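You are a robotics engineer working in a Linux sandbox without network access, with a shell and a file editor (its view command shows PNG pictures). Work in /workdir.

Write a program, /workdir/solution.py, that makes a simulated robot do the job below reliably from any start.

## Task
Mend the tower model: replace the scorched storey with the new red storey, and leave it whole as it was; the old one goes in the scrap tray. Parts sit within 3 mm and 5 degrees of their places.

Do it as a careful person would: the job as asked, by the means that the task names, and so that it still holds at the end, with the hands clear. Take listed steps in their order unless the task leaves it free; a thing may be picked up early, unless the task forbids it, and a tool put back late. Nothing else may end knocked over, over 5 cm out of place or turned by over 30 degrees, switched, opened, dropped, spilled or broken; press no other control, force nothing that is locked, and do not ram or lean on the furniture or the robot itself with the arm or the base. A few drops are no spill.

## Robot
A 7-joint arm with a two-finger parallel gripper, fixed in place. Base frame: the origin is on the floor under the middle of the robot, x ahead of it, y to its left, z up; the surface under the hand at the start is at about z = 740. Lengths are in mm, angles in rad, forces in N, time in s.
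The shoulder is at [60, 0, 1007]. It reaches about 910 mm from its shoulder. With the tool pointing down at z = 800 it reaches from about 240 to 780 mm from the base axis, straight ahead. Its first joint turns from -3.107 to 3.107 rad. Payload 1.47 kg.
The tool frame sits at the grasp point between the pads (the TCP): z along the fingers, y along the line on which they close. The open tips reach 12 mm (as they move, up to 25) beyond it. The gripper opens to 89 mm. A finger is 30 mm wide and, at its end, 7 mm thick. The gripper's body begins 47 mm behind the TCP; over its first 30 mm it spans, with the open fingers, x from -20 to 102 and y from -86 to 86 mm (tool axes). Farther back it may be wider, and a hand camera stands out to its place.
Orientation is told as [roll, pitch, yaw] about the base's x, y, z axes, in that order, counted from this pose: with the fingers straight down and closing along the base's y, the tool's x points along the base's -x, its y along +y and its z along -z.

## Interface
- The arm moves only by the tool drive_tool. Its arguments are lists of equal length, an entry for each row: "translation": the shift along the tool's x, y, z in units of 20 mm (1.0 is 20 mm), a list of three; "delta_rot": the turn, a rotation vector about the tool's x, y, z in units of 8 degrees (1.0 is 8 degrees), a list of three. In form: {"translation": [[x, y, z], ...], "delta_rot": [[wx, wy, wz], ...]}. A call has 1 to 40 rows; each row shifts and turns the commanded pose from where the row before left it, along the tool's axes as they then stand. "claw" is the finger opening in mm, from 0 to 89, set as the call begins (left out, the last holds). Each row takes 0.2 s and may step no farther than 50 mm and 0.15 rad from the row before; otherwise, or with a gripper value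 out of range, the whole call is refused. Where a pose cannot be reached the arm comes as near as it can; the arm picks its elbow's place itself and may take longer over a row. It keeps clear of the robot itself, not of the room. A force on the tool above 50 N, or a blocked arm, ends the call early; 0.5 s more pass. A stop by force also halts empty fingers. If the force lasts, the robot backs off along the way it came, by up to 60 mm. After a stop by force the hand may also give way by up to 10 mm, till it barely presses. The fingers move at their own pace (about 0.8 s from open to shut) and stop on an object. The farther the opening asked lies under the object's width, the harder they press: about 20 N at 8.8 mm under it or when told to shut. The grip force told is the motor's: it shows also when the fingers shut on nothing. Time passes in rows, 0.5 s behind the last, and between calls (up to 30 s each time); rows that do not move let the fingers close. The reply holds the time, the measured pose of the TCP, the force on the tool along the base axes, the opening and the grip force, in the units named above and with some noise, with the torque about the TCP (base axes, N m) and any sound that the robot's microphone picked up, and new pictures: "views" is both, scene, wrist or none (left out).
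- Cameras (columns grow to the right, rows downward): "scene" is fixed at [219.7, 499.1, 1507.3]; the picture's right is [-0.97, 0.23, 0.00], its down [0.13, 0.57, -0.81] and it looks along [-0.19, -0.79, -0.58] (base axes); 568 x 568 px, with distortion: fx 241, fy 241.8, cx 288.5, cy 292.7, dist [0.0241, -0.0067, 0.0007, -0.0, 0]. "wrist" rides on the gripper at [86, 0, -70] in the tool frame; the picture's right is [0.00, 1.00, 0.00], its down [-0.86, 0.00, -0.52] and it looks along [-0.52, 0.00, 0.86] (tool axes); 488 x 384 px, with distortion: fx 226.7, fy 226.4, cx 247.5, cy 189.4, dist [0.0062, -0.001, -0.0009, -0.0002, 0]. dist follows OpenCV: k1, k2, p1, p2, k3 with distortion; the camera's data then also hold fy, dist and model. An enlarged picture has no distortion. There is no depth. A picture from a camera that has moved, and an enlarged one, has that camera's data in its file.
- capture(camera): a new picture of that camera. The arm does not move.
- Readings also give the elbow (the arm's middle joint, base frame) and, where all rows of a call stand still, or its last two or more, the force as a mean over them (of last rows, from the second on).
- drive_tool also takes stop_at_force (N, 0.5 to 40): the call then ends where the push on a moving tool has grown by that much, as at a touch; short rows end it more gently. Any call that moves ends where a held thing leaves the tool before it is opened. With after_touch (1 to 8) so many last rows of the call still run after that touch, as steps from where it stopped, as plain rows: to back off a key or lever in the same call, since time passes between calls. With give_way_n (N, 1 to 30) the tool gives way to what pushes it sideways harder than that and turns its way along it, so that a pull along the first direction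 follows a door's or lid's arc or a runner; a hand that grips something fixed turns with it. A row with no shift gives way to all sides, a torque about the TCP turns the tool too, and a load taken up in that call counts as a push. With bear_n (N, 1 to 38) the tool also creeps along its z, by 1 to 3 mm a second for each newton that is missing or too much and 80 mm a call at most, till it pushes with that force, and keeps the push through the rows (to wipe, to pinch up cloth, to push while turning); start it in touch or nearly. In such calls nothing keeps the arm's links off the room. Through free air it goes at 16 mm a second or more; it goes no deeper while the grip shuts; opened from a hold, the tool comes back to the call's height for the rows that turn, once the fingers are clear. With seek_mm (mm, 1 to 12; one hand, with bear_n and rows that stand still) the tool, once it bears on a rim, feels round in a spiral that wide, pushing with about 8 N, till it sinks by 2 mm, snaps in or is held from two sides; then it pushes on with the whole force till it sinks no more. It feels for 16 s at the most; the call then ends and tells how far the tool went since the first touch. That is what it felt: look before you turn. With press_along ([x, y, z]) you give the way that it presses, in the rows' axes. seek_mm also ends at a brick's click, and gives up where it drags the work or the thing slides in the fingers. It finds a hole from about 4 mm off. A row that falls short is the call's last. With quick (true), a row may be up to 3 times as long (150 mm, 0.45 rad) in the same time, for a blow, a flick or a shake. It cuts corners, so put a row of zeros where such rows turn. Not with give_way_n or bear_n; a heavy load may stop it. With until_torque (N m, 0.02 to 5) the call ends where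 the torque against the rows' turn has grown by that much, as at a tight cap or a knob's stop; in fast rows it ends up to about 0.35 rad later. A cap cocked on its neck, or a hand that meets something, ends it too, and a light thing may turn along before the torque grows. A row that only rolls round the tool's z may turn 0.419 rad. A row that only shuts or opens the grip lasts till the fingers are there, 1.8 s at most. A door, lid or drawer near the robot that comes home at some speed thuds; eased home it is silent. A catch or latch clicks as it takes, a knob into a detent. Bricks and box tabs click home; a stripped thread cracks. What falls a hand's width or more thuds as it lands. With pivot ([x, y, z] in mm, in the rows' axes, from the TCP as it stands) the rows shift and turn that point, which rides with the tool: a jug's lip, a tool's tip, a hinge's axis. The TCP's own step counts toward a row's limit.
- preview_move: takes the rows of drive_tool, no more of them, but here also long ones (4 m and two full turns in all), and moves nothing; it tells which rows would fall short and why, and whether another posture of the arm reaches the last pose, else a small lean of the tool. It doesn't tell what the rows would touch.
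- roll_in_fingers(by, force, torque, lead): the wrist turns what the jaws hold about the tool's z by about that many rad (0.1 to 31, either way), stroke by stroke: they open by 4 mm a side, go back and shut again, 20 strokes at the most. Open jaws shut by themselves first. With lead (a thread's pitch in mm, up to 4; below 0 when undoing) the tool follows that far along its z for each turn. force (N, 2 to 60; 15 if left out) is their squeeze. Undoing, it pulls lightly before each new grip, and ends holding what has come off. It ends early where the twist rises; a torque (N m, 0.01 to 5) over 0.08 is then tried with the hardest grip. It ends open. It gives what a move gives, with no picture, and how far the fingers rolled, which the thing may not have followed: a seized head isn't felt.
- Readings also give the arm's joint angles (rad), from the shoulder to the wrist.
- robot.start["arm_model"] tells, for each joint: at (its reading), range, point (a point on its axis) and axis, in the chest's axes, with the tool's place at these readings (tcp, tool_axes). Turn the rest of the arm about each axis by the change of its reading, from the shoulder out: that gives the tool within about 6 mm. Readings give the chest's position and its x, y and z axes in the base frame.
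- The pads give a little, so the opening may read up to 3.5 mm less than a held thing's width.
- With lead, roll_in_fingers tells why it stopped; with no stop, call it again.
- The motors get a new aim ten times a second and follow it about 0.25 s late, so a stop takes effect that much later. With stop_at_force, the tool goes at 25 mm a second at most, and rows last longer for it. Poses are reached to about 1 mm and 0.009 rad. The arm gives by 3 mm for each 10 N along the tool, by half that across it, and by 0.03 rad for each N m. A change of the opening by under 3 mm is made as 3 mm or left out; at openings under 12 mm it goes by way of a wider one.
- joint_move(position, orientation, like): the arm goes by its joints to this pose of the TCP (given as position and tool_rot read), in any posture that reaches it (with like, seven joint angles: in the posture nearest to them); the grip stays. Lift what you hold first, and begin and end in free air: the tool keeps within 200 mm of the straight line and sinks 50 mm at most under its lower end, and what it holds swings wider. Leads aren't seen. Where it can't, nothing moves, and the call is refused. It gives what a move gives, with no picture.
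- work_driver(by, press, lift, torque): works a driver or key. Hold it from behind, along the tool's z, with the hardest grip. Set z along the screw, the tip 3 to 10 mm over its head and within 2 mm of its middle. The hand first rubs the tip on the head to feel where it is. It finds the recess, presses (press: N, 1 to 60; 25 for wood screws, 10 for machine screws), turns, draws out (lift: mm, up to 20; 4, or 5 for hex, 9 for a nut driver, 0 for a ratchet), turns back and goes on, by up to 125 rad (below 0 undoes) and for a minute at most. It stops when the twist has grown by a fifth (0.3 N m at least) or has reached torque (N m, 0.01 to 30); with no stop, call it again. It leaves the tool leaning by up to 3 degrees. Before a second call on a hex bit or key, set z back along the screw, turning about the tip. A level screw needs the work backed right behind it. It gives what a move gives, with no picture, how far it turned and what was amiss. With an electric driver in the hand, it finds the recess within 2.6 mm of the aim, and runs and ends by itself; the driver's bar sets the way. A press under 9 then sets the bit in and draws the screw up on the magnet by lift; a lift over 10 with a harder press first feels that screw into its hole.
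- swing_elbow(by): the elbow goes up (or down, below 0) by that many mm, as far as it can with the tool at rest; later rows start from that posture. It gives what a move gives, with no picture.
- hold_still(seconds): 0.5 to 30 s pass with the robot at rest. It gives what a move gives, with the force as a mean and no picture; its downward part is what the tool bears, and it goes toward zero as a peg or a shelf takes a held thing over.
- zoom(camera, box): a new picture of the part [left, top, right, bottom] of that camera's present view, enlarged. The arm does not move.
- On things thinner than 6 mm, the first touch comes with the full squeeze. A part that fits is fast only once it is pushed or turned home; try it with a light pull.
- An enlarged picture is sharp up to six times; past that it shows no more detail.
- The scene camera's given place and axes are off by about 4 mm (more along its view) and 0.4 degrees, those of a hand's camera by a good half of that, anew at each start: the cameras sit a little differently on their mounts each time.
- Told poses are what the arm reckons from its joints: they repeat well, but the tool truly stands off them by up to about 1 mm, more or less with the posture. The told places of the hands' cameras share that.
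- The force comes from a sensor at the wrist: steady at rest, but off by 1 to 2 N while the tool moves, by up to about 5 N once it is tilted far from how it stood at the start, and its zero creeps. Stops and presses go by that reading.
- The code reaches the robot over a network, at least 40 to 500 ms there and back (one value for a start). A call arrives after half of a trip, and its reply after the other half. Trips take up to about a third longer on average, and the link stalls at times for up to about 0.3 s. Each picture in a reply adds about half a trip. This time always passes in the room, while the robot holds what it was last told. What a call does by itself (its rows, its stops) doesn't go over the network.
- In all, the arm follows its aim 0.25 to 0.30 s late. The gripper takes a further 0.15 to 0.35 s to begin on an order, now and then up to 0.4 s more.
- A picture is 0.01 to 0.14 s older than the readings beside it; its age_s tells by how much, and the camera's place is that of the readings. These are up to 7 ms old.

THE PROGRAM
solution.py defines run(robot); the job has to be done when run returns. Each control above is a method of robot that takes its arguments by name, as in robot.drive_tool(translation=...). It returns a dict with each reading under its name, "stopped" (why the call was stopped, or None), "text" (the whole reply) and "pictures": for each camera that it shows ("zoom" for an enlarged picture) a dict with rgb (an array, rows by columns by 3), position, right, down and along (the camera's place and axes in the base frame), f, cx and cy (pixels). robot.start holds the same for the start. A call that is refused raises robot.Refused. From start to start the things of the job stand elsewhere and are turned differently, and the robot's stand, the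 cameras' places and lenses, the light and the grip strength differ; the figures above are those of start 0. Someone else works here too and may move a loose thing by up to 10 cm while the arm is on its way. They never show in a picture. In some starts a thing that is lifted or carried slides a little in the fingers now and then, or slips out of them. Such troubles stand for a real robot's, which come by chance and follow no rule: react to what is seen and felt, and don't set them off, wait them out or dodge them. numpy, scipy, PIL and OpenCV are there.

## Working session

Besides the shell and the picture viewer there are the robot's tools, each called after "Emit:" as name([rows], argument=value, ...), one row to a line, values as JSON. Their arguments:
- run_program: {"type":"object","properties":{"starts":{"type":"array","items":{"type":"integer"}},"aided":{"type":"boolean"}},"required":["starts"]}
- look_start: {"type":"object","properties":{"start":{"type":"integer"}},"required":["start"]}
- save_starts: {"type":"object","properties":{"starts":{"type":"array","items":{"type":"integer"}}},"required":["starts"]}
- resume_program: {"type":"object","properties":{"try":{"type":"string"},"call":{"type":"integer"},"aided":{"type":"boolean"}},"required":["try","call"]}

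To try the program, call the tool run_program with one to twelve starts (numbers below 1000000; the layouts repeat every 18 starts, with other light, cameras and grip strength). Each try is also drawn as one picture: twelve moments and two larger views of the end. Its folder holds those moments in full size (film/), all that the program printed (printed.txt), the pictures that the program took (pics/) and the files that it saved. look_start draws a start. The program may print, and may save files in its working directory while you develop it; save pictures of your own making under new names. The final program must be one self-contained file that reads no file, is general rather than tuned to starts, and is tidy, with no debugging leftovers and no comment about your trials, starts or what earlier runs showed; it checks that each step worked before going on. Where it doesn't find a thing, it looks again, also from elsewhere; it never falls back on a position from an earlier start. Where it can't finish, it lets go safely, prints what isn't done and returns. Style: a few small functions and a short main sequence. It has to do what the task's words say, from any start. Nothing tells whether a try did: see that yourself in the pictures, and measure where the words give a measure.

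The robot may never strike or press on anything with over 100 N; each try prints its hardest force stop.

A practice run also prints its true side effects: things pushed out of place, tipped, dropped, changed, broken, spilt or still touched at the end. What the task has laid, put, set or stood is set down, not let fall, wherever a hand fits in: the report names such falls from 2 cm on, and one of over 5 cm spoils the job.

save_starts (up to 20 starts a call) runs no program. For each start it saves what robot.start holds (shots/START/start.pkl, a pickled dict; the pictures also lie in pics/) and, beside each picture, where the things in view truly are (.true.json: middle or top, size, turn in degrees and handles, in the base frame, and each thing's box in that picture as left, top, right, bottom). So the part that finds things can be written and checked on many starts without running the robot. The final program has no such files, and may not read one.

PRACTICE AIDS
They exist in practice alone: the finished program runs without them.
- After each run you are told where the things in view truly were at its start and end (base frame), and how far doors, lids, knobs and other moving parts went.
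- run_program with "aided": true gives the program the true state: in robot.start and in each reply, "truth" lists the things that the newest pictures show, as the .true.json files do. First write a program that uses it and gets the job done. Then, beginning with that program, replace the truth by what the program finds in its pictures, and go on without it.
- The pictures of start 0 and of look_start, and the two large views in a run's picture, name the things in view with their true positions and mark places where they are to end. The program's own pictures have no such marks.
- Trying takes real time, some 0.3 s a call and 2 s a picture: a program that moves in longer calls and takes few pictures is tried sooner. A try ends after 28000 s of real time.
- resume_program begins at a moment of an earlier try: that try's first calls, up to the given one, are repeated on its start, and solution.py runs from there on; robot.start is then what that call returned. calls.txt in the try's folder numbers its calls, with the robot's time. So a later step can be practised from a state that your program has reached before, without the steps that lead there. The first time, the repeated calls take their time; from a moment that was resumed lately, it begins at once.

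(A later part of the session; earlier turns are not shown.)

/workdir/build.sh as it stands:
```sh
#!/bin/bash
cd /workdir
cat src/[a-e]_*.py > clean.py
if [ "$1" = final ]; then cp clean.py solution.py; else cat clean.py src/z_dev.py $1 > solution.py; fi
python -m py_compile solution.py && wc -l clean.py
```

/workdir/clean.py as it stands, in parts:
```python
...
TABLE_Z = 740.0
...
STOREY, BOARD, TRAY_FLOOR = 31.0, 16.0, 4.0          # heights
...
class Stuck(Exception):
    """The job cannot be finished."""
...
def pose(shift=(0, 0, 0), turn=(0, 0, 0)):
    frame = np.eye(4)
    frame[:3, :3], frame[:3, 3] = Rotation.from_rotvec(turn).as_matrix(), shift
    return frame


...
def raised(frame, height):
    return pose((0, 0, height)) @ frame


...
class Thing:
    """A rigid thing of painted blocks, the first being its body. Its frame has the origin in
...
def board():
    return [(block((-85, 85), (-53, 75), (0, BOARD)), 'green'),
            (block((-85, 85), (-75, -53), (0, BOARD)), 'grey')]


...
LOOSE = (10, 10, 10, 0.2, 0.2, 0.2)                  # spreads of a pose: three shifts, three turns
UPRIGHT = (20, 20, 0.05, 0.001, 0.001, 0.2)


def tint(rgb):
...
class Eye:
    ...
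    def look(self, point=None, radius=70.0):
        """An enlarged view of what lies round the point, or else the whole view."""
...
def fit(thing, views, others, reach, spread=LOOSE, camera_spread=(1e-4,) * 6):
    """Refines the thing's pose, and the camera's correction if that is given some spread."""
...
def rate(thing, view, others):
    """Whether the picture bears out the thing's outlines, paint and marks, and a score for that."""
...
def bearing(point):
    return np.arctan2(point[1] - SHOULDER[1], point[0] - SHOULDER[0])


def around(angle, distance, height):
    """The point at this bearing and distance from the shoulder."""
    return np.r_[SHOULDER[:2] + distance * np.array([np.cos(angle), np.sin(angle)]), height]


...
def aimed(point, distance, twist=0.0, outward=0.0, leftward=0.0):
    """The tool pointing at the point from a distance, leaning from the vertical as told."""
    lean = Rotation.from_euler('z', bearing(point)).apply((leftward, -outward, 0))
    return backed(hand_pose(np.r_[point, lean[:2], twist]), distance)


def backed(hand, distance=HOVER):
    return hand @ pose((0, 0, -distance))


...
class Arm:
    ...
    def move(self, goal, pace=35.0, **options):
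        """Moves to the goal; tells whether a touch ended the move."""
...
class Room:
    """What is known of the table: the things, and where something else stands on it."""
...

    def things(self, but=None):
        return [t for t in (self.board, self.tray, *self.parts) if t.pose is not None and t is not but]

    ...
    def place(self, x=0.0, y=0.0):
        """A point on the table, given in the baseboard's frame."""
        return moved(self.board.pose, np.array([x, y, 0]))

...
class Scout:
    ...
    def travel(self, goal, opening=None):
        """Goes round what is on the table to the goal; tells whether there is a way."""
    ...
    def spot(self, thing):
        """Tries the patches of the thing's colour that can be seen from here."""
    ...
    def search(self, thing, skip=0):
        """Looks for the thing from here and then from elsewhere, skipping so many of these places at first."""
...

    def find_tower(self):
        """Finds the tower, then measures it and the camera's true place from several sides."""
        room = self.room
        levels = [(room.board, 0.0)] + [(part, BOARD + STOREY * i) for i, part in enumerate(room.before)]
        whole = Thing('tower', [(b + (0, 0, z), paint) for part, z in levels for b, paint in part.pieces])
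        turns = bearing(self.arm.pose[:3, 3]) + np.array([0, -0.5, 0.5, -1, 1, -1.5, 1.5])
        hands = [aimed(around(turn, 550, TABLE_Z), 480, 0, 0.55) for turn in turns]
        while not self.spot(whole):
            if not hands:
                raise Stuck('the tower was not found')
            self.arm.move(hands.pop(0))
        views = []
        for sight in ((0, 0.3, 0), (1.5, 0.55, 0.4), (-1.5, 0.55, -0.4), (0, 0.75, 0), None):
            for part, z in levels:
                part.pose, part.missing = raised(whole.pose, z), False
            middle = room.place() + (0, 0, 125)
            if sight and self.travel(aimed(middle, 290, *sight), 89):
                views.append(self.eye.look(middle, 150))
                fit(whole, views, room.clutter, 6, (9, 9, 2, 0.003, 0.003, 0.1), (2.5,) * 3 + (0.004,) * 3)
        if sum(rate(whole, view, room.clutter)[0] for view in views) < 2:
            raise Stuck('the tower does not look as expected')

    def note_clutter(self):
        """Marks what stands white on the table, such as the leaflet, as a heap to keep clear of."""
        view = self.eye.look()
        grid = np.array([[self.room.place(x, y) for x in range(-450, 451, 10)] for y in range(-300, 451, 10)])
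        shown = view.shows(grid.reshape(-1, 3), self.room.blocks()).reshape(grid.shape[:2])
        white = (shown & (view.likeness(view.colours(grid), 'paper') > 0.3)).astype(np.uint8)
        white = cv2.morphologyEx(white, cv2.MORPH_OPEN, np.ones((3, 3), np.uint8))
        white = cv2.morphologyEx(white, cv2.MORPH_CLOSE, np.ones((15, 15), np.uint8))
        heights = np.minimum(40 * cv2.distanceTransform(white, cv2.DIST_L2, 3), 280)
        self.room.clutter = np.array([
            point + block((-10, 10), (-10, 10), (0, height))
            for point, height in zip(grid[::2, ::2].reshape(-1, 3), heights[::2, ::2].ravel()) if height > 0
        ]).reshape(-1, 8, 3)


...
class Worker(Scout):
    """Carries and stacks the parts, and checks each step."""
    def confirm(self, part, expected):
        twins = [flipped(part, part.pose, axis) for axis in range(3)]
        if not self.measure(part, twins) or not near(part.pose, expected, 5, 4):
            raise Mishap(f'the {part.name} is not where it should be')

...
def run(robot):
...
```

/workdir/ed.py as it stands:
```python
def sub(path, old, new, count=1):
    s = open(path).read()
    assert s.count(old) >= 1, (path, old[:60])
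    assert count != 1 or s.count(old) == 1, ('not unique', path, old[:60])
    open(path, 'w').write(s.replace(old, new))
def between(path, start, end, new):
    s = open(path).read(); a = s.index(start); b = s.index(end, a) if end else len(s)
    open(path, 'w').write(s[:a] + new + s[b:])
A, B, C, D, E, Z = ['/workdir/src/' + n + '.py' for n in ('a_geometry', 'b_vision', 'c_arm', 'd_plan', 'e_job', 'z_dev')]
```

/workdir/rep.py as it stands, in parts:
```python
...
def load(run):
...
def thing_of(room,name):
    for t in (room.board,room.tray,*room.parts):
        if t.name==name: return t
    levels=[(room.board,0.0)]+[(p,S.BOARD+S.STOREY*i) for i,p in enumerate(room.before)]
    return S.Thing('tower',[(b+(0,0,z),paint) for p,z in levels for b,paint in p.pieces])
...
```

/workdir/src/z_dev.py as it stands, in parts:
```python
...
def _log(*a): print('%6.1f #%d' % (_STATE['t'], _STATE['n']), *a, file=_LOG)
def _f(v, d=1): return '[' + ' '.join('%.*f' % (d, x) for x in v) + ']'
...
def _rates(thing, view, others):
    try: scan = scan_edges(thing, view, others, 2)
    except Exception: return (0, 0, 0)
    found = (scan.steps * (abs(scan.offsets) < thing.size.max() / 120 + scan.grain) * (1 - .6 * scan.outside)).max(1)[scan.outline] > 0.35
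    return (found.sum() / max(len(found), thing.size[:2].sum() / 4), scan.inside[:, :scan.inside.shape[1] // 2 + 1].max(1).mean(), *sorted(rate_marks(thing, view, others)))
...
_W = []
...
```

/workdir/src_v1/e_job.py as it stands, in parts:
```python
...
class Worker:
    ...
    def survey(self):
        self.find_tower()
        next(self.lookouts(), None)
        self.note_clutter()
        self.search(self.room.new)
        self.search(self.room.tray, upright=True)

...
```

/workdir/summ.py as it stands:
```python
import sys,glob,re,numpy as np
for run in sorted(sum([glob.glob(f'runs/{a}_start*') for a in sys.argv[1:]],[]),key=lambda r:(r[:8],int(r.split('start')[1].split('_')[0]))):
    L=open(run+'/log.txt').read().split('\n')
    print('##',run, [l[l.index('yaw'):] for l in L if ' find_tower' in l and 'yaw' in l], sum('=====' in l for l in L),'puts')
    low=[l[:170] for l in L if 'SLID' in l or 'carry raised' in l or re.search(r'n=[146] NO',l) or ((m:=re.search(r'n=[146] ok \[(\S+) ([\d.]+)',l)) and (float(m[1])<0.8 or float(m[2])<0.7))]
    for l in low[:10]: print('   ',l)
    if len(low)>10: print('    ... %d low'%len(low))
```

View /workdir/pics/a.png

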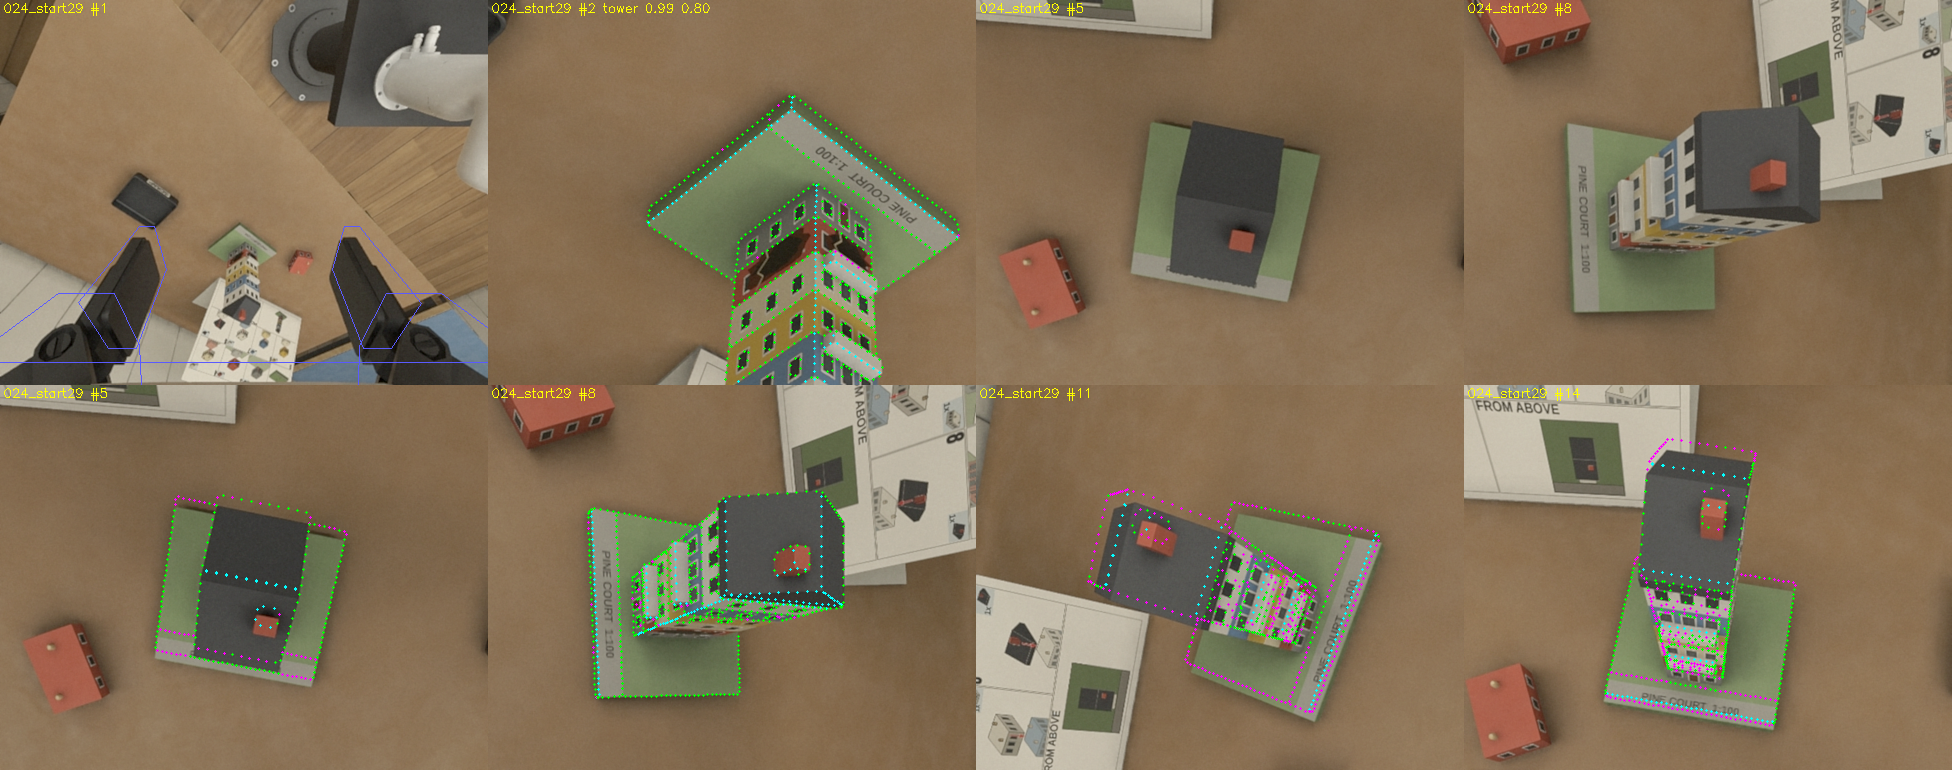

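```bash
cd /workdir && cat > conv.py <<'EOF'
import sys,glob,numpy as np
from multiprocessing import Pool
from rep import *
none=np.empty((0,8,3))
def job(run):
    V=load(run); t=thing_of(S.Room(),'tower')
    F=[f for v in V for f in v.rec['fits'] if f[0]=='tower']
    W=[v for v in V if 'baseboard' in v.rec['poses'] and not v.rec['fits'] and v.f>300][:4]
    if len(W)<4: return []
    tr=[v.rec['truth'].get('grey storey') for v in V if v.rec['truth'].get('grey storey')][0]['centre']
    first=F[-1][1]; eye=W[0].eye
    for v in W: v.eye=eye
    rng=np.random.default_rng(len(V)); out=[]
    for k in range(2):
        a=rng.uniform(0,6.28); p=S.pose((tr[0]+22*np.cos(a),tr[1]+22*np.sin(a),740),(0,0,np.radians(-135+rng.normal(0,1)))) if k else first
        c=S.pose(rng.normal(0,2,3),rng.normal(0,.004,3)) if k else np.eye(4)
        row=[]
        for wide,joint in ((0,6),(30,8),(30,14),(50,10)):
            t.pose=p; eye.correction=c
            for i in range(4):
                if wide and i==0: S.fit(t,W[:1],none,wide,S.UPRIGHT)
                S.fit(t,W[:i+1],none,joint,(9,9,2,.003,.003,.1),(2.5,)*3+(.004,)*3)
            row.append((round(float(np.linalg.norm(t.pose[:2,3]-tr[:2])),1),int(sum(S.rate(t,v,none)[0] for v in W))))
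        out.append((run[5:],k,round(float(np.linalg.norm(p[:2,3]-tr[:2])),1),row))
    return out
if __name__=='__main__':
    runs=glob.glob('runs/02[0234]_start*')+glob.glob('runs/019_start*')
    for r in sorted(sum(Pool(2).map(job,runs),[]),key=lambda r:r[1]): print(*r)
EOF
OMP_NUM_THREADS=1 OPENBLAS_NUM_THREADS=1 timeout 570 python conv.py
```

```text
024_start35 0 6.7 [(1.5, 4), (1.5, 4), (1.5, 4), (1.5, 4)]
023_start0 0 3.4 [(1.4, 4), (1.4, 4), (1.4, 4), (1.4, 4)]
024_start22 0 2.6 [(1.3, 4), (1.3, 4), (1.3, 4), (1.3, 4)]
024_start29 0 10.2 [(7.4, 1), (2.5, 4), (2.5, 4), (2.6, 4)]
023_start9 0 1.3 [(1.4, 4), (1.4, 4), (1.4, 4), (1.4, 4)]
020_start3 0 2.4 [(1.1, 4), (1.1, 4), (1.1, 4), (1.1, 4)]
020_start8 0 0.6 [(1.9, 4), (1.9, 4), (1.9, 4), (1.9, 4)]
024_start20 0 2.3 [(2.3, 4), (2.3, 4), (2.3, 4), (2.3, 4)]
023_start16 0 4.3 [(1.0, 4), (1.0, 4), (1.0, 4), (1.0, 4)]
022_start108 0 2.3 [(1.7, 4), (1.7, 4), (1.7, 4), (1.7, 4)]
024_start23 0 4.0 [(1.6, 4), (1.6, 4), (1.6, 4), (1.6, 4)]
020_start7 0 5.3 [(2.0, 4), (2.0, 4), (2.0, 4), (2.0, 4)]
023_start17 0 2.4 [(2.0, 4), (2.0, 4), (2.0, 4), (2.0, 4)]
023_start11 0 0.9 [(1.2, 4), (1.2, 4), (1.2, 4), (1.2, 4)]
022_start107 0 3.0 [(1.8, 4), (1.8, 4), (1.8, 4), (1.8, 4)]
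020_start0 0 3.4 [(1.4, 4), (1.4, 4), (1.4, 4), (1.4, 4)]
023_start12 0 7.6 [(1.6, 4), (1.6, 4), (1.6, 4), (1.6, 4)]
020_start16 0 4.3 [(1.0, 4), (1.0, 4), (1.0, 4), (1.0, 4)]
024_start33 0 7.6 [(1.7, 4), (1.7, 4), (1.7, 4), (1.7, 4)]
020_start13 0 4.2 [(0.9, 4), (0.9, 4), (0.9, 4), (0.9, 4)]
019_start5 0 3.9 [(1.2, 4), (1.2, 4), (1.2, 4), (1.2, 4)]
019_start6 0 1.6 [(2.1, 4), (2.1, 4), (2.1, 4), (2.1, 4)]
019_start1 0 1.8 [(1.5, 4), (1.5, 4), (1.5, 4), (1.5, 4)]
019_start14 0 2.6 [(1.2, 4), (1.2, 4), (1.2, 4), (1.2, 4)]
019_start0 0 3.4 [(1.4, 4), (1.4, 4), (1.4, 4), (1.4, 4)]
019_start10 0 7.8 [(1.3, 4), (1.3, 4), (1.3, 4), (1.3, 4)]
024_start35 1 22.0 [(14.6, 0), (1.5, 4), (1.5, 4), (1.5, 4)]
023_start0 1 22.0 [(14.9, 0), (1.5, 4), (1.5, 4), (1.5, 4)]
024_start22 1 22.0 [(15.1, 0), (1.3, 4), (1.3, 4), (1.3, 4)]
024_start29 1 22.0 [(22.8, 0), (2.5, 4), (2.6, 4), (2.5, 4)]
023_start9 1 22.0 [(24.0, 0), (1.4, 4), (1.4, 4), (1.4, 4)]
020_start3 1 22.0 [(20.5, 0), (1.1, 4), (1.1, 4), (1.1, 4)]
020_start8 1 22.0 [(15.4, 0), (1.9, 4), (1.9, 4), (1.9, 4)]
024_start20 1 22.0 [(23.5, 0), (2.3, 4), (2.3, 4), (2.3, 4)]
023_start16 1 22.0 [(17.3, 0), (1.0, 4), (1.0, 4), (1.0, 4)]
022_start108 1 22.0 [(23.7, 0), (1.7, 4), (1.7, 4), (1.7, 4)]
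024_start23 1 22.0 [(17.6, 0), (1.6, 4), (1.6, 4), (1.6, 4)]
020_start7 1 22.0 [(24.2, 0), (2.0, 4), (2.0, 4), (2.0, 4)]
023_start17 1 22.0 [(22.7, 0), (2.0, 4), (2.0, 4), (2.0, 4)]
023_start11 1 22.0 [(15.4, 0), (1.2, 4), (1.2, 4), (1.2, 4)]
022_start107 1 22.0 [(24.6, 0), (1.8, 4), (1.8, 4), (1.8, 4)]
020_start0 1 22.0 [(19.9, 0), (1.4, 4), (1.4, 4), (1.4, 4)]
023_start12 1 22.0 [(16.5, 0), (1.5, 4), (1.5, 4), (1.5, 4)]
020_start16 1 22.0 [(21.1, 0), (1.0, 4), (1.0, 4), (1.0, 4)]
024_start33 1 22.0 [(15.4, 0), (1.7, 4), (1.7, 4), (1.7, 4)]
020_start13 1 22.0 [(22.5, 0), (1.0, 4), (1.0, 4), (1.0, 4)]
019_start5 1 22.0 [(10.6, 0), (1.2, 4), (1.2, 4), (1.2, 4)]
019_start6 1 22.0 [(13.1, 2), (2.2, 4), (2.2, 4), (2.2, 4)]
019_start1 1 22.0 [(22.8, 0), (1.5, 4), (1.5, 4), (1.5, 4)]
019_start14 1 22.0 [(17.2, 0), (1.2, 4), (1.2, 4), (1.2, 4)]
019_start0 1 22.0 [(21.3, 0), (1.4, 4), (1.4, 4), (1.4, 4)]
019_start10 1 22.0 [(15.0, 0), (1.4, 4), (1.4, 4), (1.4, 4)]
```

```bash
cd /workdir && python - <<'EOF'
from ed import *
between(E,'    def find_tower(self):','    def note_clutter','''    def survey(self, tower):
        """Measures the tower and the camera's true place from several sides; tells whether the views agree."""
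        views, room = [], self.room
        for sight in ((0, 0.3, 0), (1.5, 0.55, 0.4), (-1.5, 0.55, -0.4), (0, 0.75, 0)):
            room.place_tower(tower.pose)
            middle = room.place() + (0, 0, 125)
            if self.travel(aimed(middle, 290, *sight), 89):
                views.append(self.eye.look(middle, 150))
                if len(views) == 1:
                    fit(tower, views, room.clutter, 40, UPRIGHT)
                fit(tower, views, room.clutter, 10, (9, 9, 2, 0.003, 0.003, 0.1), CAMERA_SPREAD)
        room.place_tower(tower.pose)
        return sum(rate(tower, view, room.clutter)[0] for view in views) >= max(2, len(views) - 1)

    def find_tower(self):
        """Looks for the tower from here and then from high over the table, and surveys it."""
        tower = Thing('tower', [(b + (0, 0, z), paint) for part, z in self.room.levels() for b, paint in part.pieces])
        turns = bearing(self.arm.pose[:3, 3]) + np.array([0, -0.5, 0.5, -1, 1, -1.5, 1.5])
        for hand in [None] + [aimed(around(turn, 550, TABLE_Z), 480, 0, 0.55) for turn in turns]:
            with suppress(Mishap):
                if hand is not None:
                    self.arm.move(hand)
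                if self.spot(tower) and self.survey(tower):
                    return
            self.room, self.eye.correction = Room(), np.eye(4)
        raise Stuck('the tower was not found')

''')
sub(E,'''        tower = Thing('tower', [(b + (0, 0, z), paint) for part, z in self.room.levels() for b, paint in part.pieces])
''','''        pieces = [(b + (0, 0, z), paint) for thing, z in self.room.levels() for b, paint in thing.pieces]
        tower = Thing('tower', pieces)
''')
sub(B,'''UPRIGHT = (20, 20, 0.05, 0.001, 0.001, 0.2)
''','''UPRIGHT = (20, 20, 0.05, 0.001, 0.001, 0.2)
CAMERA_SPREAD = (2.5, 2.5, 2.5, 0.004, 0.004, 0.004)
''')
sub(D,'''    def things(self, but=None):''','''    def levels(self):
        """The things of the tower as it is found, each with its height over the table."""
        return [(self.board, 0.0)] + [(part, BOARD + STOREY * i) for i, part in enumerate(self.before)]

    def place_tower(self, frame):
        for thing, height in self.levels():
            thing.pose, thing.missing = raised(frame, height), False

    def things(self, but=None):''')
EOF
cat > t_find.py <<'EOF'

def _short(self):
    for thing in (self.room.tray, self.room.new): self.search(thing)
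    self.travel(backed(self.room.after[-1].pose @ pose((0,0,32)) @ pose(turn=(0,0,np.pi/2)) @ pose(turn=(np.pi,0,0)), 45), 72)
    self.confirm(self.room.after[-1], self.room.after[-1].pose)
Worker.mend = _short
EOF
./build.sh t_find.py; sed -n '/def rate(/,/^def looks/p' clean.py | head -12
```

```text
1173 clean.py
def rate(thing, view, others):
    """Whether the picture bears out the thing's outlines, paint and marks, and a score for that."""
    scan = scan_edges(thing, view, others, 2)
    close = abs(scan.offsets) < thing.size.max() / 120 + scan.grain
    found = (scan.steps * close * (1 - 0.6 * scan.outside)).max(1)[scan.outline] > 0.35
    edges = found.sum() / max(len(found), thing.size[:2].sum() / 4)
    paint = scan.inside[:, :scan.inside.shape[1] // 2 + 1].max(1).mean()
    marks = sorted(rate_marks(thing, view, others)) or [0]
    return edges > 0.75 and paint > 0.6 and marks[len(marks) // 4] > -0.35, edges + (paint + sum(marks)) / 2


def looks_gone(thing, view, others):
```

```bash
cd /workdir && cat >> src/z_dev.py <<'EOF'
_rate = rate
def rate(thing, view, others):
    if thing.name == 'tower' and _W[0].room.board.pose is not None: _log('SURVEY', _f(_rates(thing, view, others), 2))
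    return _rate(thing, view, others)
EOF
./build.sh
```

```text
1173 clean.py
```

Emit:
run_program(starts=[29,40,41,42,43,44,45,46,47,48], aided=true)

```text
start 29: the program ran to its end; ended at 388 s after 356 calls; force stops 0; side effects: none; picture: runs/025_start29/film.png
truly, at the start (base frame, mm): grey storey middle [569.0, -357.0, 775.0], turned -135.0 degrees; red storey middle [620.0, -163.0, 759.0], turned 74.0 degrees; cream storey middle [566.0, -354.0, 837.0], turned -135.0 degrees; yellow storey middle [569.0, -357.0, 868.0], turned -135.0 degrees; blue storey middle [566.0, -354.0, 899.0], turned -135.0 degrees; white storey middle [569.0, -357.0, 930.0], turned -135.0 degrees; model roof middle [569.0, -357.0, 964.0], turned -135.0 degrees; scorched storey middle [569.0, -357.0, 806.0], turned -135.0 degrees; scrap tray top [375.0, -629.0, 744.0], turned -135.0 degrees
truly, at the end (base frame, mm): grey storey middle [569.0, -358.0, 775.0], turned -135.0 degrees; red storey middle [569.0, -357.0, 806.0], turned -135.0 degrees; cream storey middle [566.0, -353.0, 837.0], turned -135.0 degrees; yellow storey middle [569.0, -357.0, 868.0], turned -135.0 degrees; blue storey middle [566.0, -353.0, 899.0], turned -135.0 degrees; white storey middle [570.0, -357.0, 930.0], turned -135.0 degrees; model roof middle [570.0, -357.0, 964.0], turned -135.0 degrees; scorched storey middle [373.0, -629.0, 763.0], turned -135.0 degrees; scrap tray top [375.0, -629.0, 744.0], turned -135.0 degrees; tower baseboard middle [569.0, -357.0, 752.0], turned -135.0 degrees
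The tower is mended.
t=388 calls=356 cpu=19

start 40: the program ran to its end; ended at 412 s after 343 calls; force stops 0; side effects: none; picture: runs/025_start40/film.png
truly, at the start (base frame, mm): grey storey middle [499.0, -357.0, 775.0], turned -135.0 degrees; red storey middle [574.0, -184.0, 759.0], turned 138.0 degrees; cream storey middle [495.0, -354.0, 837.0], turned -135.0 degrees; yellow storey middle [499.0, -357.0, 868.0], turned -135.0 degrees; blue storey middle [495.0, -354.0, 899.0], turned -135.0 degrees; white storey middle [499.0, -357.0, 930.0], turned -135.0 degrees; model roof middle [498.0, -357.0, 964.0], turned -135.0 degrees; scorched storey middle [499.0, -357.0, 806.0], turned -135.0 degrees; scrap tray top [304.0, -629.0, 744.0], turned -135.0 degrees
truly, at the end (base frame, mm): grey storey middle [499.0, -357.0, 775.0], turned -135.0 degrees; red storey middle [499.0, -357.0, 806.0], turned -135.0 degrees; cream storey middle [495.0, -354.0, 837.0], turned -135.0 degrees; yellow storey middle [499.0, -358.0, 868.0], turned -135.0 degrees; blue storey middle [495.0, -354.0, 899.0], turned -135.0 degrees; white storey middle [499.0, -357.0, 930.0], turned -135.0 degrees; model roof middle [499.0, -357.0, 964.0], turned -135.0 degrees; scorched storey middle [302.0, -629.0, 763.0], turned -135.0 degrees; scrap tray top [304.0, -629.0, 744.0], turned -135.0 degrees; tower baseboard middle [499.0, -357.0, 752.0], turned -135.0 degrees
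The tower is mended.
t=412 calls=343 cpu=19

start 41: the program ran to its end; ended at 531 s after 426 calls; force stops 0; side effects: none; picture: runs/025_start41/film.png
truly, at the start (base frame, mm): grey storey middle [534.0, -392.0, 775.0], turned -135.0 degrees; red storey middle [525.0, -169.0, 759.0], turned 118.0 degrees; cream storey middle [530.0, -389.0, 837.0], turned -135.0 degrees; yellow storey middle [534.0, -392.0, 868.0], turned -135.0 degrees; blue storey middle [530.0, -389.0, 899.0], turned -135.0 degrees; white storey middle [534.0, -392.0, 930.0], turned -135.0 degrees; model roof middle [534.0, -392.0, 964.0], turned -135.0 degrees; scorched storey middle [534.0, -392.0, 806.0], turned -135.0 degrees; scrap tray top [339.0, -665.0, 744.0], turned -135.0 degrees
truly, at the end (base frame, mm): grey storey middle [534.0, -392.0, 775.0], turned -135.0 degrees; red storey middle [534.0, -393.0, 806.0], turned -136.0 degrees; cream storey middle [530.0, -389.0, 837.0], turned -135.0 degrees; yellow storey middle [534.0, -393.0, 868.0], turned -135.0 degrees; blue storey middle [531.0, -389.0, 899.0], turned -135.0 degrees; white storey middle [534.0, -392.0, 930.0], turned -135.0 degrees; model roof middle [534.0, -393.0, 964.0], turned -135.0 degrees; scorched storey middle [337.0, -664.0, 763.0], turned -135.0 degrees; scrap tray top [339.0, -665.0, 744.0], turned -135.0 degrees; tower baseboard middle [534.0, -392.0, 752.0], turned -135.0 degrees
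the yellow storey slipped out of the fingers; trying again
the yellow storey is not seen in the fingers; trying again
The tower is mended.
t=531 calls=426 cpu=23

start 42: the program ran to its end; ended at 409 s after 364 calls; force stops 0; side effects: none; picture: runs/025_start42/film.png
truly, at the start (base frame, mm): grey storey middle [569.0, -357.0, 775.0], turned -135.0 degrees; red storey middle [738.0, -186.0, 759.0], turned -81.0 degrees; cream storey middle [566.0, -354.0, 837.0], turned -135.0 degrees; yellow storey middle [569.0, -357.0, 868.0], turned -135.0 degrees; blue storey middle [566.0, -354.0, 899.0], turned -135.0 degrees; white storey middle [569.0, -357.0, 930.0], turned -135.0 degrees; model roof middle [569.0, -357.0, 964.0], turned -135.0 degrees; scorched storey middle [569.0, -357.0, 806.0], turned -135.0 degrees; scrap tray top [375.0, -629.0, 744.0], turned -135.0 degrees
truly, at the end (base frame, mm): grey storey middle [569.0, -357.0, 775.0], turned -135.0 degrees; red storey middle [570.0, -357.0, 806.0], turned -135.0 degrees; cream storey middle [566.0, -354.0, 837.0], turned -135.0 degrees; yellow storey middle [570.0, -358.0, 868.0], turned -135.0 degrees; blue storey middle [566.0, -354.0, 899.0], turned -135.0 degrees; white storey middle [569.0, -358.0, 930.0], turned -135.0 degrees; model roof middle [569.0, -357.0, 964.0], turned -135.0 degrees; scorched storey middle [374.0, -631.0, 763.0], turned -135.0 degrees; scrap tray top [375.0, -629.0, 744.0], turned -135.0 degrees; tower baseboard middle [569.0, -357.0, 752.0], turned -135.0 degrees
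the white storey slipped out of the fingers; trying again
The tower is mended.
t=408 calls=364 cpu=19

start 43: the program ran to its end; ended at 397 s after 352 calls; force stops 0; side effects: none; picture: runs/025_start43/film.png
truly, at the start (base frame, mm): grey storey middle [499.0, -428.0, 775.0], turned -135.0 degrees; red storey middle [600.0, -279.0, 759.0], turned 173.0 degrees; cream storey middle [495.0, -424.0, 837.0], turned -135.0 degrees; yellow storey middle [499.0, -428.0, 868.0], turned -135.0 degrees; blue storey middle [495.0, -424.0, 899.0], turned -135.0 degrees; white storey middle [499.0, -428.0, 930.0], turned -135.0 degrees; model roof middle [498.0, -428.0, 964.0], turned -135.0 degrees; scorched storey middle [499.0, -428.0, 806.0], turned -135.0 degrees; scrap tray top [304.0, -700.0, 744.0], turned -135.0 degrees
truly, at the end (base frame, mm): grey storey middle [499.0, -428.0, 775.0], turned -135.0 degrees; red storey middle [498.0, -428.0, 806.0], turned -135.0 degrees; cream storey middle [495.0, -425.0, 837.0], turned -135.0 degrees; yellow storey middle [498.0, -428.0, 868.0], turned -135.0 degrees; blue storey middle [495.0, -424.0, 899.0], turned -135.0 degrees; white storey middle [499.0, -428.0, 930.0], turned -135.0 degrees; model roof middle [498.0, -428.0, 964.0], turned -135.0 degrees; scorched storey middle [303.0, -701.0, 763.0], turned -135.0 degrees; scrap tray top [304.0, -700.0, 744.0], turned -135.0 degrees; tower baseboard middle [499.0, -428.0, 752.0], turned -135.0 degrees
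the cream storey slipped out of the fingers; trying again
The tower is mended.
t=397 calls=352 cpu=20

start 44: the program ran to its end; ended at 521 s after 345 calls; force stops 0; side effects: none; picture: runs/025_start44/film.png
truly, at the start (base frame, mm): grey storey middle [499.0, -357.0, 775.0], turned -135.0 degrees; red storey middle [542.0, -128.0, 759.0], turned 54.0 degrees; cream storey middle [495.0, -354.0, 837.0], turned -135.0 degrees; yellow storey middle [499.0, -357.0, 868.0], turned -135.0 degrees; blue storey middle [495.0, -354.0, 899.0], turned -135.0 degrees; white storey middle [499.0, -357.0, 930.0], turned -135.0 degrees; model roof middle [498.0, -357.0, 964.0], turned -135.0 degrees; scorched storey middle [499.0, -357.0, 806.0], turned -135.0 degrees; scrap tray top [304.0, -629.0, 744.0], turned -135.0 degrees
truly, at the end (base frame, mm): grey storey middle [499.0, -358.0, 775.0], turned -135.0 degrees; red storey middle [499.0, -358.0, 806.0], turned -135.0 degrees; cream storey middle [496.0, -355.0, 837.0], turned -135.0 degrees; yellow storey middle [499.0, -358.0, 868.0], turned -135.0 degrees; blue storey middle [495.0, -355.0, 899.0], turned -135.0 degrees; white storey middle [498.0, -358.0, 930.0], turned -135.0 degrees; model roof middle [498.0, -358.0, 964.0], turned -136.0 degrees; scorched storey middle [306.0, -631.0, 763.0], turned 165.0 degrees; scrap tray top [304.0, -629.0, 744.0], turned -135.0 degrees; tower baseboard middle [499.0, -357.0, 752.0], turned -135.0 degrees
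the white storey slipped out of the fingers; trying again
The tower is mended.
t=521 calls=345 cpu=19

start 45: the program ran to its end; ended at 566 s after 376 calls; force stops 0; side effects: none; picture: runs/025_start45/film.png
truly, at the start (base frame, mm): grey storey middle [499.0, -357.0, 775.0], turned -135.0 degrees; red storey middle [614.0, -259.0, 759.0], turned 58.0 degrees; cream storey middle [495.0, -354.0, 837.0], turned -135.0 degrees; yellow storey middle [499.0, -357.0, 868.0], turned -135.0 degrees; blue storey middle [495.0, -354.0, 899.0], turned -135.0 degrees; white storey middle [499.0, -357.0, 930.0], turned -135.0 degrees; model roof middle [498.0, -357.0, 964.0], turned -135.0 degrees; scorched storey middle [499.0, -357.0, 806.0], turned -135.0 degrees; scrap tray top [304.0, -629.0, 744.0], turned -135.0 degrees
truly, at the end (base frame, mm): grey storey middle [498.0, -357.0, 775.0], turned -135.0 degrees; red storey middle [498.0, -357.0, 806.0], turned -135.0 degrees; cream storey middle [495.0, -353.0, 837.0], turned -135.0 degrees; yellow storey middle [498.0, -357.0, 868.0], turned -135.0 degrees; blue storey middle [495.0, -353.0, 899.0], turned -135.0 degrees; white storey middle [498.0, -356.0, 930.0], turned -135.0 degrees; model roof middle [498.0, -357.0, 964.0], turned -135.0 degrees; scorched storey middle [305.0, -632.0, 763.0], turned -135.0 degrees; scrap tray top [304.0, -629.0, 744.0], turned -135.0 degrees; tower baseboard middle [499.0, -357.0, 752.0], turned -135.0 degrees
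the roof is not where it was seen; trying again
The tower is mended.
t=566 calls=376 cpu=22

start 46: the program ran to its end; ended at 384 s after 338 calls; force stops 0; side effects: none; picture: runs/025_start46/film.png
truly, at the start (base frame, mm): grey storey middle [499.0, -357.0, 775.0], turned -135.0 degrees; red storey middle [651.0, -244.0, 759.0], turned 99.0 degrees; cream storey middle [495.0, -354.0, 837.0], turned -135.0 degrees; yellow storey middle [499.0, -357.0, 868.0], turned -135.0 degrees; blue storey middle [495.0, -354.0, 899.0], turned -135.0 degrees; white storey middle [499.0, -357.0, 930.0], turned -135.0 degrees; model roof middle [499.0, -357.0, 964.0], turned -135.0 degrees; scorched storey middle [499.0, -357.0, 806.0], turned -135.0 degrees; scrap tray top [304.0, -629.0, 744.0], turned -135.0 degrees
truly, at the end (base frame, mm): grey storey middle [498.0, -357.0, 775.0], turned -135.0 degrees; red storey middle [498.0, -357.0, 806.0], turned -135.0 degrees; cream storey middle [495.0, -353.0, 837.0], turned -135.0 degrees; yellow storey middle [498.0, -357.0, 868.0], turned -135.0 degrees; blue storey middle [495.0, -353.0, 899.0], turned -135.0 degrees; white storey middle [498.0, -357.0, 930.0], turned -135.0 degrees; model roof middle [498.0, -356.0, 964.0], turned -134.0 degrees; scorched storey middle [303.0, -629.0, 763.0], turned -135.0 degrees; scrap tray top [304.0, -629.0, 744.0], turned -135.0 degrees; tower baseboard middle [499.0, -357.0, 752.0], turned -135.0 degrees
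The tower is mended.
t=384 calls=338 cpu=17

start 47: the program ran to its end; ended at 381 s after 338 calls; force stops 0; side effects: none; picture: runs/025_start47/film.png
truly, at the start (base frame, mm): grey storey middle [569.0, -357.0, 775.0], turned -135.0 degrees; red storey middle [620.0, -163.0, 759.0], turned 74.0 degrees; cream storey middle [566.0, -354.0, 837.0], turned -135.0 degrees; yellow storey middle [569.0, -357.0, 868.0], turned -135.0 degrees; blue storey middle [566.0, -354.0, 899.0], turned -135.0 degrees; white storey middle [569.0, -357.0, 930.0], turned -135.0 degrees; model roof middle [569.0, -357.0, 964.0], turned -135.0 degrees; scorched storey middle [569.0, -357.0, 806.0], turned -135.0 degrees; scrap tray top [375.0, -629.0, 744.0], turned -135.0 degrees
truly, at the end (base frame, mm): grey storey middle [569.0, -357.0, 775.0], turned -135.0 degrees; red storey middle [568.0, -357.0, 806.0], turned -135.0 degrees; cream storey middle [564.0, -353.0, 837.0], turned -135.0 degrees; yellow storey middle [568.0, -357.0, 868.0], turned -135.0 degrees; blue storey middle [564.0, -354.0, 899.0], turned -135.0 degrees; white storey middle [568.0, -357.0, 930.0], turned -135.0 degrees; model roof middle [567.0, -357.0, 964.0], turned -135.0 degrees; scorched storey middle [373.0, -629.0, 763.0], turned -135.0 degrees; scrap tray top [375.0, -629.0, 744.0], turned -135.0 degrees; tower baseboard middle [569.0, -357.0, 752.0], turned -135.0 degrees
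The tower is mended.
t=381 calls=338 cpu=18

start 48: the program ran to its end; ended at 487 s after 342 calls; force stops 0; side effects: none; picture: runs/025_start48/film.png
truly, at the start (base frame, mm): grey storey middle [569.0, -428.0, 775.0], turned -135.0 degrees; red storey middle [613.0, -269.0, 759.0], turned -161.0 degrees; cream storey middle [566.0, -424.0, 837.0], turned -135.0 degrees; yellow storey middle [569.0, -428.0, 868.0], turned -135.0 degrees; blue storey middle [566.0, -424.0, 899.0], turned -135.0 degrees; white storey middle [569.0, -428.0, 930.0], turned -135.0 degrees; model roof middle [569.0, -428.0, 964.0], turned -135.0 degrees; scorched storey middle [569.0, -428.0, 806.0], turned -135.0 degrees; scrap tray top [375.0, -700.0, 744.0], turned -135.0 degrees
truly, at the end (base frame, mm): grey storey middle [569.0, -428.0, 775.0], turned -135.0 degrees; red storey middle [569.0, -428.0, 806.0], turned -135.0 degrees; cream storey middle [566.0, -425.0, 837.0], turned -135.0 degrees; yellow storey middle [569.0, -428.0, 868.0], turned -135.0 degrees; blue storey middle [566.0, -424.0, 899.0], turned -135.0 degrees; white storey middle [569.0, -428.0, 930.0], turned -135.0 degrees; model roof middle [569.0, -428.0, 964.0], turned -135.0 degrees; scorched storey middle [375.0, -704.0, 763.0], turned -135.0 degrees; scrap tray top [375.0, -700.0, 744.0], turned -135.0 degrees; tower baseboard middle [569.0, -428.0, 752.0], turned -135.0 degrees
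The tower is mended.
t=487 calls=342 cpu=18
```

```bash
cd /workdir && ls && cat build.sh && grep SURVEY runs/025_*/log.txt | cut -c1-220 | head -60; python summ.py 025
```

```text
__pycache__
body.py
body_aided0.py
build.sh
clean.py
colstat.py
conv.py
dims.py
ed.py
ev.py
final_021.py
fk.py
geo.py
lg.sh
lib0.py
meas.py
meas2.py
meas3.py
mont.py
pics
rep.py
runs
shots
show.py
solution.py
src
src_v1
src_v2
src_v3
src_v4
start0
summ.py
t_drop.py
t_find.py
twins.py
#!/bin/bash
cd /workdir
cat src/[a-e]_*.py > clean.py
if [ "$1" = final ]; then cp clean.py solution.py; else cat clean.py src/z_dev.py $1 > solution.py; fi
python -m py_compile solution.py && wc -l clean.py
runs/025_start29/log.txt:  24.5 #14 SURVEY [1.00 1.00 0.50 0.67]
runs/025_start29/log.txt:  24.5 #14 SURVEY [0.99 0.73 0.00 0.00 0.00 0.10 0.56 0.73 0.75 0.83]
runs/025_start29/log.txt:  24.5 #14 SURVEY [1.00 0.82 0.00 0.00 0.16 0.45 0.67 0.70 0.75]
runs/025_start29/log.txt:  24.5 #14 SURVEY [0.98 0.76 0.00 0.00 0.04 0.43 0.48 0.67 0.75]
runs/025_start40/log.txt:  25.8 #14 SURVEY [1.00 1.00 0.50 0.50 0.67]
runs/025_start40/log.txt:  25.8 #14 SURVEY [0.96 0.74 0.00 0.00 0.28 0.38 0.59 0.75 0.82]
runs/025_start40/log.txt:  25.8 #14 SURVEY [0.99 0.78 0.00 0.00 0.31 0.48 0.50 0.58 0.70]
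runs/025_start40/log.txt:  25.8 #14 SURVEY [0.97 0.77 0.00 0.00 0.32 0.44 0.47 0.67 0.75]
runs/025_start41/log.txt:  25.9 #14 SURVEY [1.00 1.00 0.50 0.50 0.67]
runs/025_start41/log.txt:  25.9 #14 SURVEY [0.96 0.77 0.00 0.00 0.30 0.56 0.57 0.74 0.83]
runs/025_start41/log.txt:  25.9 #14 SURVEY [0.98 0.79 0.00 0.00 0.31 0.49 0.50 0.63 0.75]
runs/025_start41/log.txt:  25.9 #14 SURVEY [0.95 0.79 0.00 0.00 0.06 0.49 0.50 0.67 0.75]
runs/025_start42/log.txt:  25.6 #14 SURVEY [1.00 1.00 0.50 0.50 0.67]
runs/025_start42/log.txt:  25.6 #14 SURVEY [0.98 0.71 0.00 0.00 0.01 0.25 0.61 0.71 0.75 0.83]
runs/025_start42/log.txt:  25.6 #14 SURVEY [0.99 0.84 0.00 0.00 0.19 0.57 0.67 0.75 0.80]
runs/025_start42/log.txt:  25.6 #14 SURVEY [0.98 0.78 0.00 0.00 0.05 0.44 0.56 0.67 0.75]
runs/025_start43/log.txt:  25.2 #14 SURVEY [0.99 1.00 0.50 0.50 0.67]
runs/025_start43/log.txt:  25.2 #14 SURVEY [0.99 0.75 0.00 0.00 0.08 0.44 0.44 0.56 0.75]
runs/025_start43/log.txt:  25.2 #14 SURVEY [0.98 0.75 0.00 0.00 0.05 0.45 0.49 0.63 0.75]
runs/025_start43/log.txt:  25.2 #14 SURVEY [0.95 0.77 0.00 0.00 0.05 0.38 0.46 0.67 0.75]
runs/025_start44/log.txt:  30.2 #14 SURVEY [1.00 0.99 0.50 0.50 0.67]
runs/025_start44/log.txt:  30.2 #14 SURVEY [1.00 0.76 0.00 0.00 0.00 0.45 0.47 0.75 0.80]
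runs/025_start44/log.txt:  30.2 #14 SURVEY [1.00 0.83 0.00 0.00 0.03 0.46 0.67 0.72 0.75]
runs/025_start44/log.txt:  30.2 #14 SURVEY [1.00 0.78 0.00 0.00 0.00 0.41 0.44 0.67 0.75]
runs/025_start45/log.txt:  30.0 #14 SURVEY [1.00 1.00 0.50 0.50 0.67]
runs/025_start45/log.txt:  30.0 #14 SURVEY [0.99 0.77 0.00 0.00 0.02 0.43 0.46 0.75 0.79]
runs/025_start45/log.txt:  30.0 #14 SURVEY [1.00 0.81 0.00 0.00 0.23 0.46 0.61 0.67 0.75]
runs/025_start45/log.txt:  30.0 #14 SURVEY [0.99 0.79 0.00 0.00 0.00 0.44 0.48 0.67 0.75]
runs/025_start46/log.txt:  25.2 #14 SURVEY [1.00 1.00 0.50 0.50 0.67]
runs/025_start46/log.txt:  25.2 #14 SURVEY [0.99 0.77 0.00 0.00 0.31 0.43 0.60 0.70 0.83]
runs/025_start46/log.txt:  25.2 #14 SURVEY [0.99 0.82 0.00 0.00 0.32 0.50 0.50 0.69 0.75]
runs/025_start46/log.txt:  25.2 #14 SURVEY [1.00 0.81 0.00 0.00 0.27 0.48 0.49 0.67 0.75]
runs/025_start47/log.txt:  24.9 #14 SURVEY [1.00 1.00 0.50 0.50 0.67]
runs/025_start47/log.txt:  24.9 #14 SURVEY [0.99 0.69 -0.49 0.00 0.04 0.10 0.46 0.47 0.60 0.67 0.83]
runs/025_start47/log.txt:  24.9 #14 SURVEY [1.00 0.80 0.00 0.00 0.30 0.46 0.49 0.67 0.73]
runs/025_start47/log.txt:  24.9 #14 SURVEY [0.99 0.79 0.00 0.00 0.14 0.47 0.47 0.67 0.75]
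runs/025_start48/log.txt:  28.6 #14 SURVEY [1.00 1.00 0.50 0.50 0.67]
runs/025_start48/log.txt:  28.6 #14 SURVEY [0.96 0.76 0.00 0.00 0.15 0.40 0.60 0.75 0.80]
runs/025_start48/log.txt:  28.6 #14 SURVEY [0.98 0.78 0.00 0.00 0.42 0.42 0.62 0.67 0.75]
runs/025_start48/log.txt:  28.6 #14 SURVEY [0.96 0.78 0.00 0.00 0.20 0.40 0.48 0.67 0.75]
## runs/025_start29 ['yaw -135.1 tilt 0.1 ERR [2.1 -0.9 -0.5] -0.1 truetilt 0 corr [1.4495 -3.3273 -1.2933 0.0026 0.0002 0.0022] (2.1s)'] 12 puts
## runs/025_start40 ['yaw -135.1 tilt 0.2 ERR [-0.2 -1.5 -0.6] -0.1 truetilt 0 corr [1.8281 0.9579 2.6950 0.0005 -0.0020 0.0015] (1.8s)'] 12 puts
## runs/025_start41 ['yaw -135.1 tilt 0.1 ERR [0.1 -0.0 -0.7] -0.1 truetilt 0 corr [-0.4049 -0.4158 -0.5197 -0.0043 0.0040 0.0011] (2.2s)'] 13 puts
     114.5 #90 SLID blue storey [-0.2 -0.0 5.2 -0.1 1.1 0.1]
     296.7 #243 carry raised Mishap('the yellow storey slipped out of the fingers')
     376.4 #299 best_fit yellow storey n=6 NO [0.75 1.00 0.75] [535.3 -391.1 863.6] yaw -135.0 tilt 1.0 ERR [0.0 1.1 -0.4] 0.0 truetilt 1 (0.1s)
     376.4 #299 carry raised Mishap('the yellow storey is not seen in the fingers')
## runs/025_start42 ['yaw -135.1 tilt 0.2 ERR [1.2 -3.0 -0.6] -0.1 truetilt 0 corr [1.7999 0.9830 1.2878 -0.0001 -0.0014 0.0025] (2.2s)'] 12 puts
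     336.5 #299 carry raised Mishap('the white storey slipped out of the fingers')
     397.2 #355 SLID roof [-0.6 -0.0 10.5 -0.2 0.2 -0.0]
## runs/025_start43 ['yaw -135.0 tilt 0.1 ERR [-0.9 -1.3 -0.7] 0.0 truetilt 0 corr [1.1425 1.9674 -1.0907 -0.0050 0.0004 0.0055] (1.9s)'] 12 puts
     159.1 #136 carry raised Mishap('the cream storey slipped out of the fingers')
     180.5 #155 SLID cream storey [-0.1 0.0 16.2 0.0 -0.1 -0.3]
## runs/025_start44 ['yaw -135.1 tilt 0.1 ERR [0.8 -0.5 -0.8] -0.1 truetilt 0 corr [0.0111 -2.1627 -0.7104 -0.0013 0.0033 -0.0008] (2.2s)'] 12 puts
     290.1 #182 SLID red storey [2.0 0.0 5.9 0.0 -0.1 -0.0]
     436.2 #287 carry raised Mishap('the white storey slipped out of the fingers')
## runs/025_start45 ['yaw -135.0 tilt 0.1 ERR [-1.3 0.4 -0.7] -0.0 truetilt 0 corr [1.3551 -1.8264 -2.5831 -0.0050 -0.0005 -0.0008] (1.9s)'] 12 puts
     332.9 #215 best_fit roof n=1 NO [0.06 0.15 0.00] [340.2 -433.5 741.4] yaw -131.9 tilt 3.0 ERR [-9.7 53.3 1.4] 4.1 truetilt 0 (0.0s)
     332.9 #215 carry raised Mishap('the roof is not where it was seen')
     347.9 #225 best_fit roof n=4 NO [0.00 0.00 0.00] [338.4 -431.6 739.8] yaw -135.1 tilt 0.2 ERR [-10.5 54.4 -0.2] 0.9 truetilt 0 (0.0s)
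     347.9 #226 best_fit roof n=4 NO [0.54 0.54] [576.4 -280.3 820.4] yaw -56.9 tilt 50.7 ERR [211.9 198.8 72.3] 79.1 truetilt 0 (0.1s)
     347.9 #227 best_fit roof n=1 NO [0.00 0.00 0.00] [338.4 -431.6 739.8] yaw -135.1 tilt 0.2 ERR [-10.5 54.4 -0.2] 0.9 truetilt 0 (0.0s)
     357.4 #231 best_fit roof n=4 NO [0.63 0.87 0.17] [208.4 -249.0 1031.1] yaw -132.6 tilt 90.5 ERR [-156.8 251.8 268.9] 3.4 truetilt 0 (0.1s)
## runs/025_start46 ['yaw -135.0 tilt 0.2 ERR [-0.6 1.0 -0.4] -0.0 truetilt 0 corr [1.1930 2.7933 -4.1540 -0.0045 0.0021 -0.0006] (1.8s)'] 12 puts
## runs/025_start47 ['yaw -135.2 tilt 0.1 ERR [-1.3 -1.2 -1.3] -0.2 truetilt 0 corr [-0.4492 2.5814 2.2026 0.0055 -0.0012 0.0028] (2.2s)'] 12 puts
## runs/025_start48 ['yaw -134.9 tilt 0.1 ERR [0.1 1.2 -0.2] 0.1 truetilt 0 corr [-0.1194 0.1798 -3.1596 -0.0040 0.0025 -0.0006] (2.1s)'] 12 puts
```

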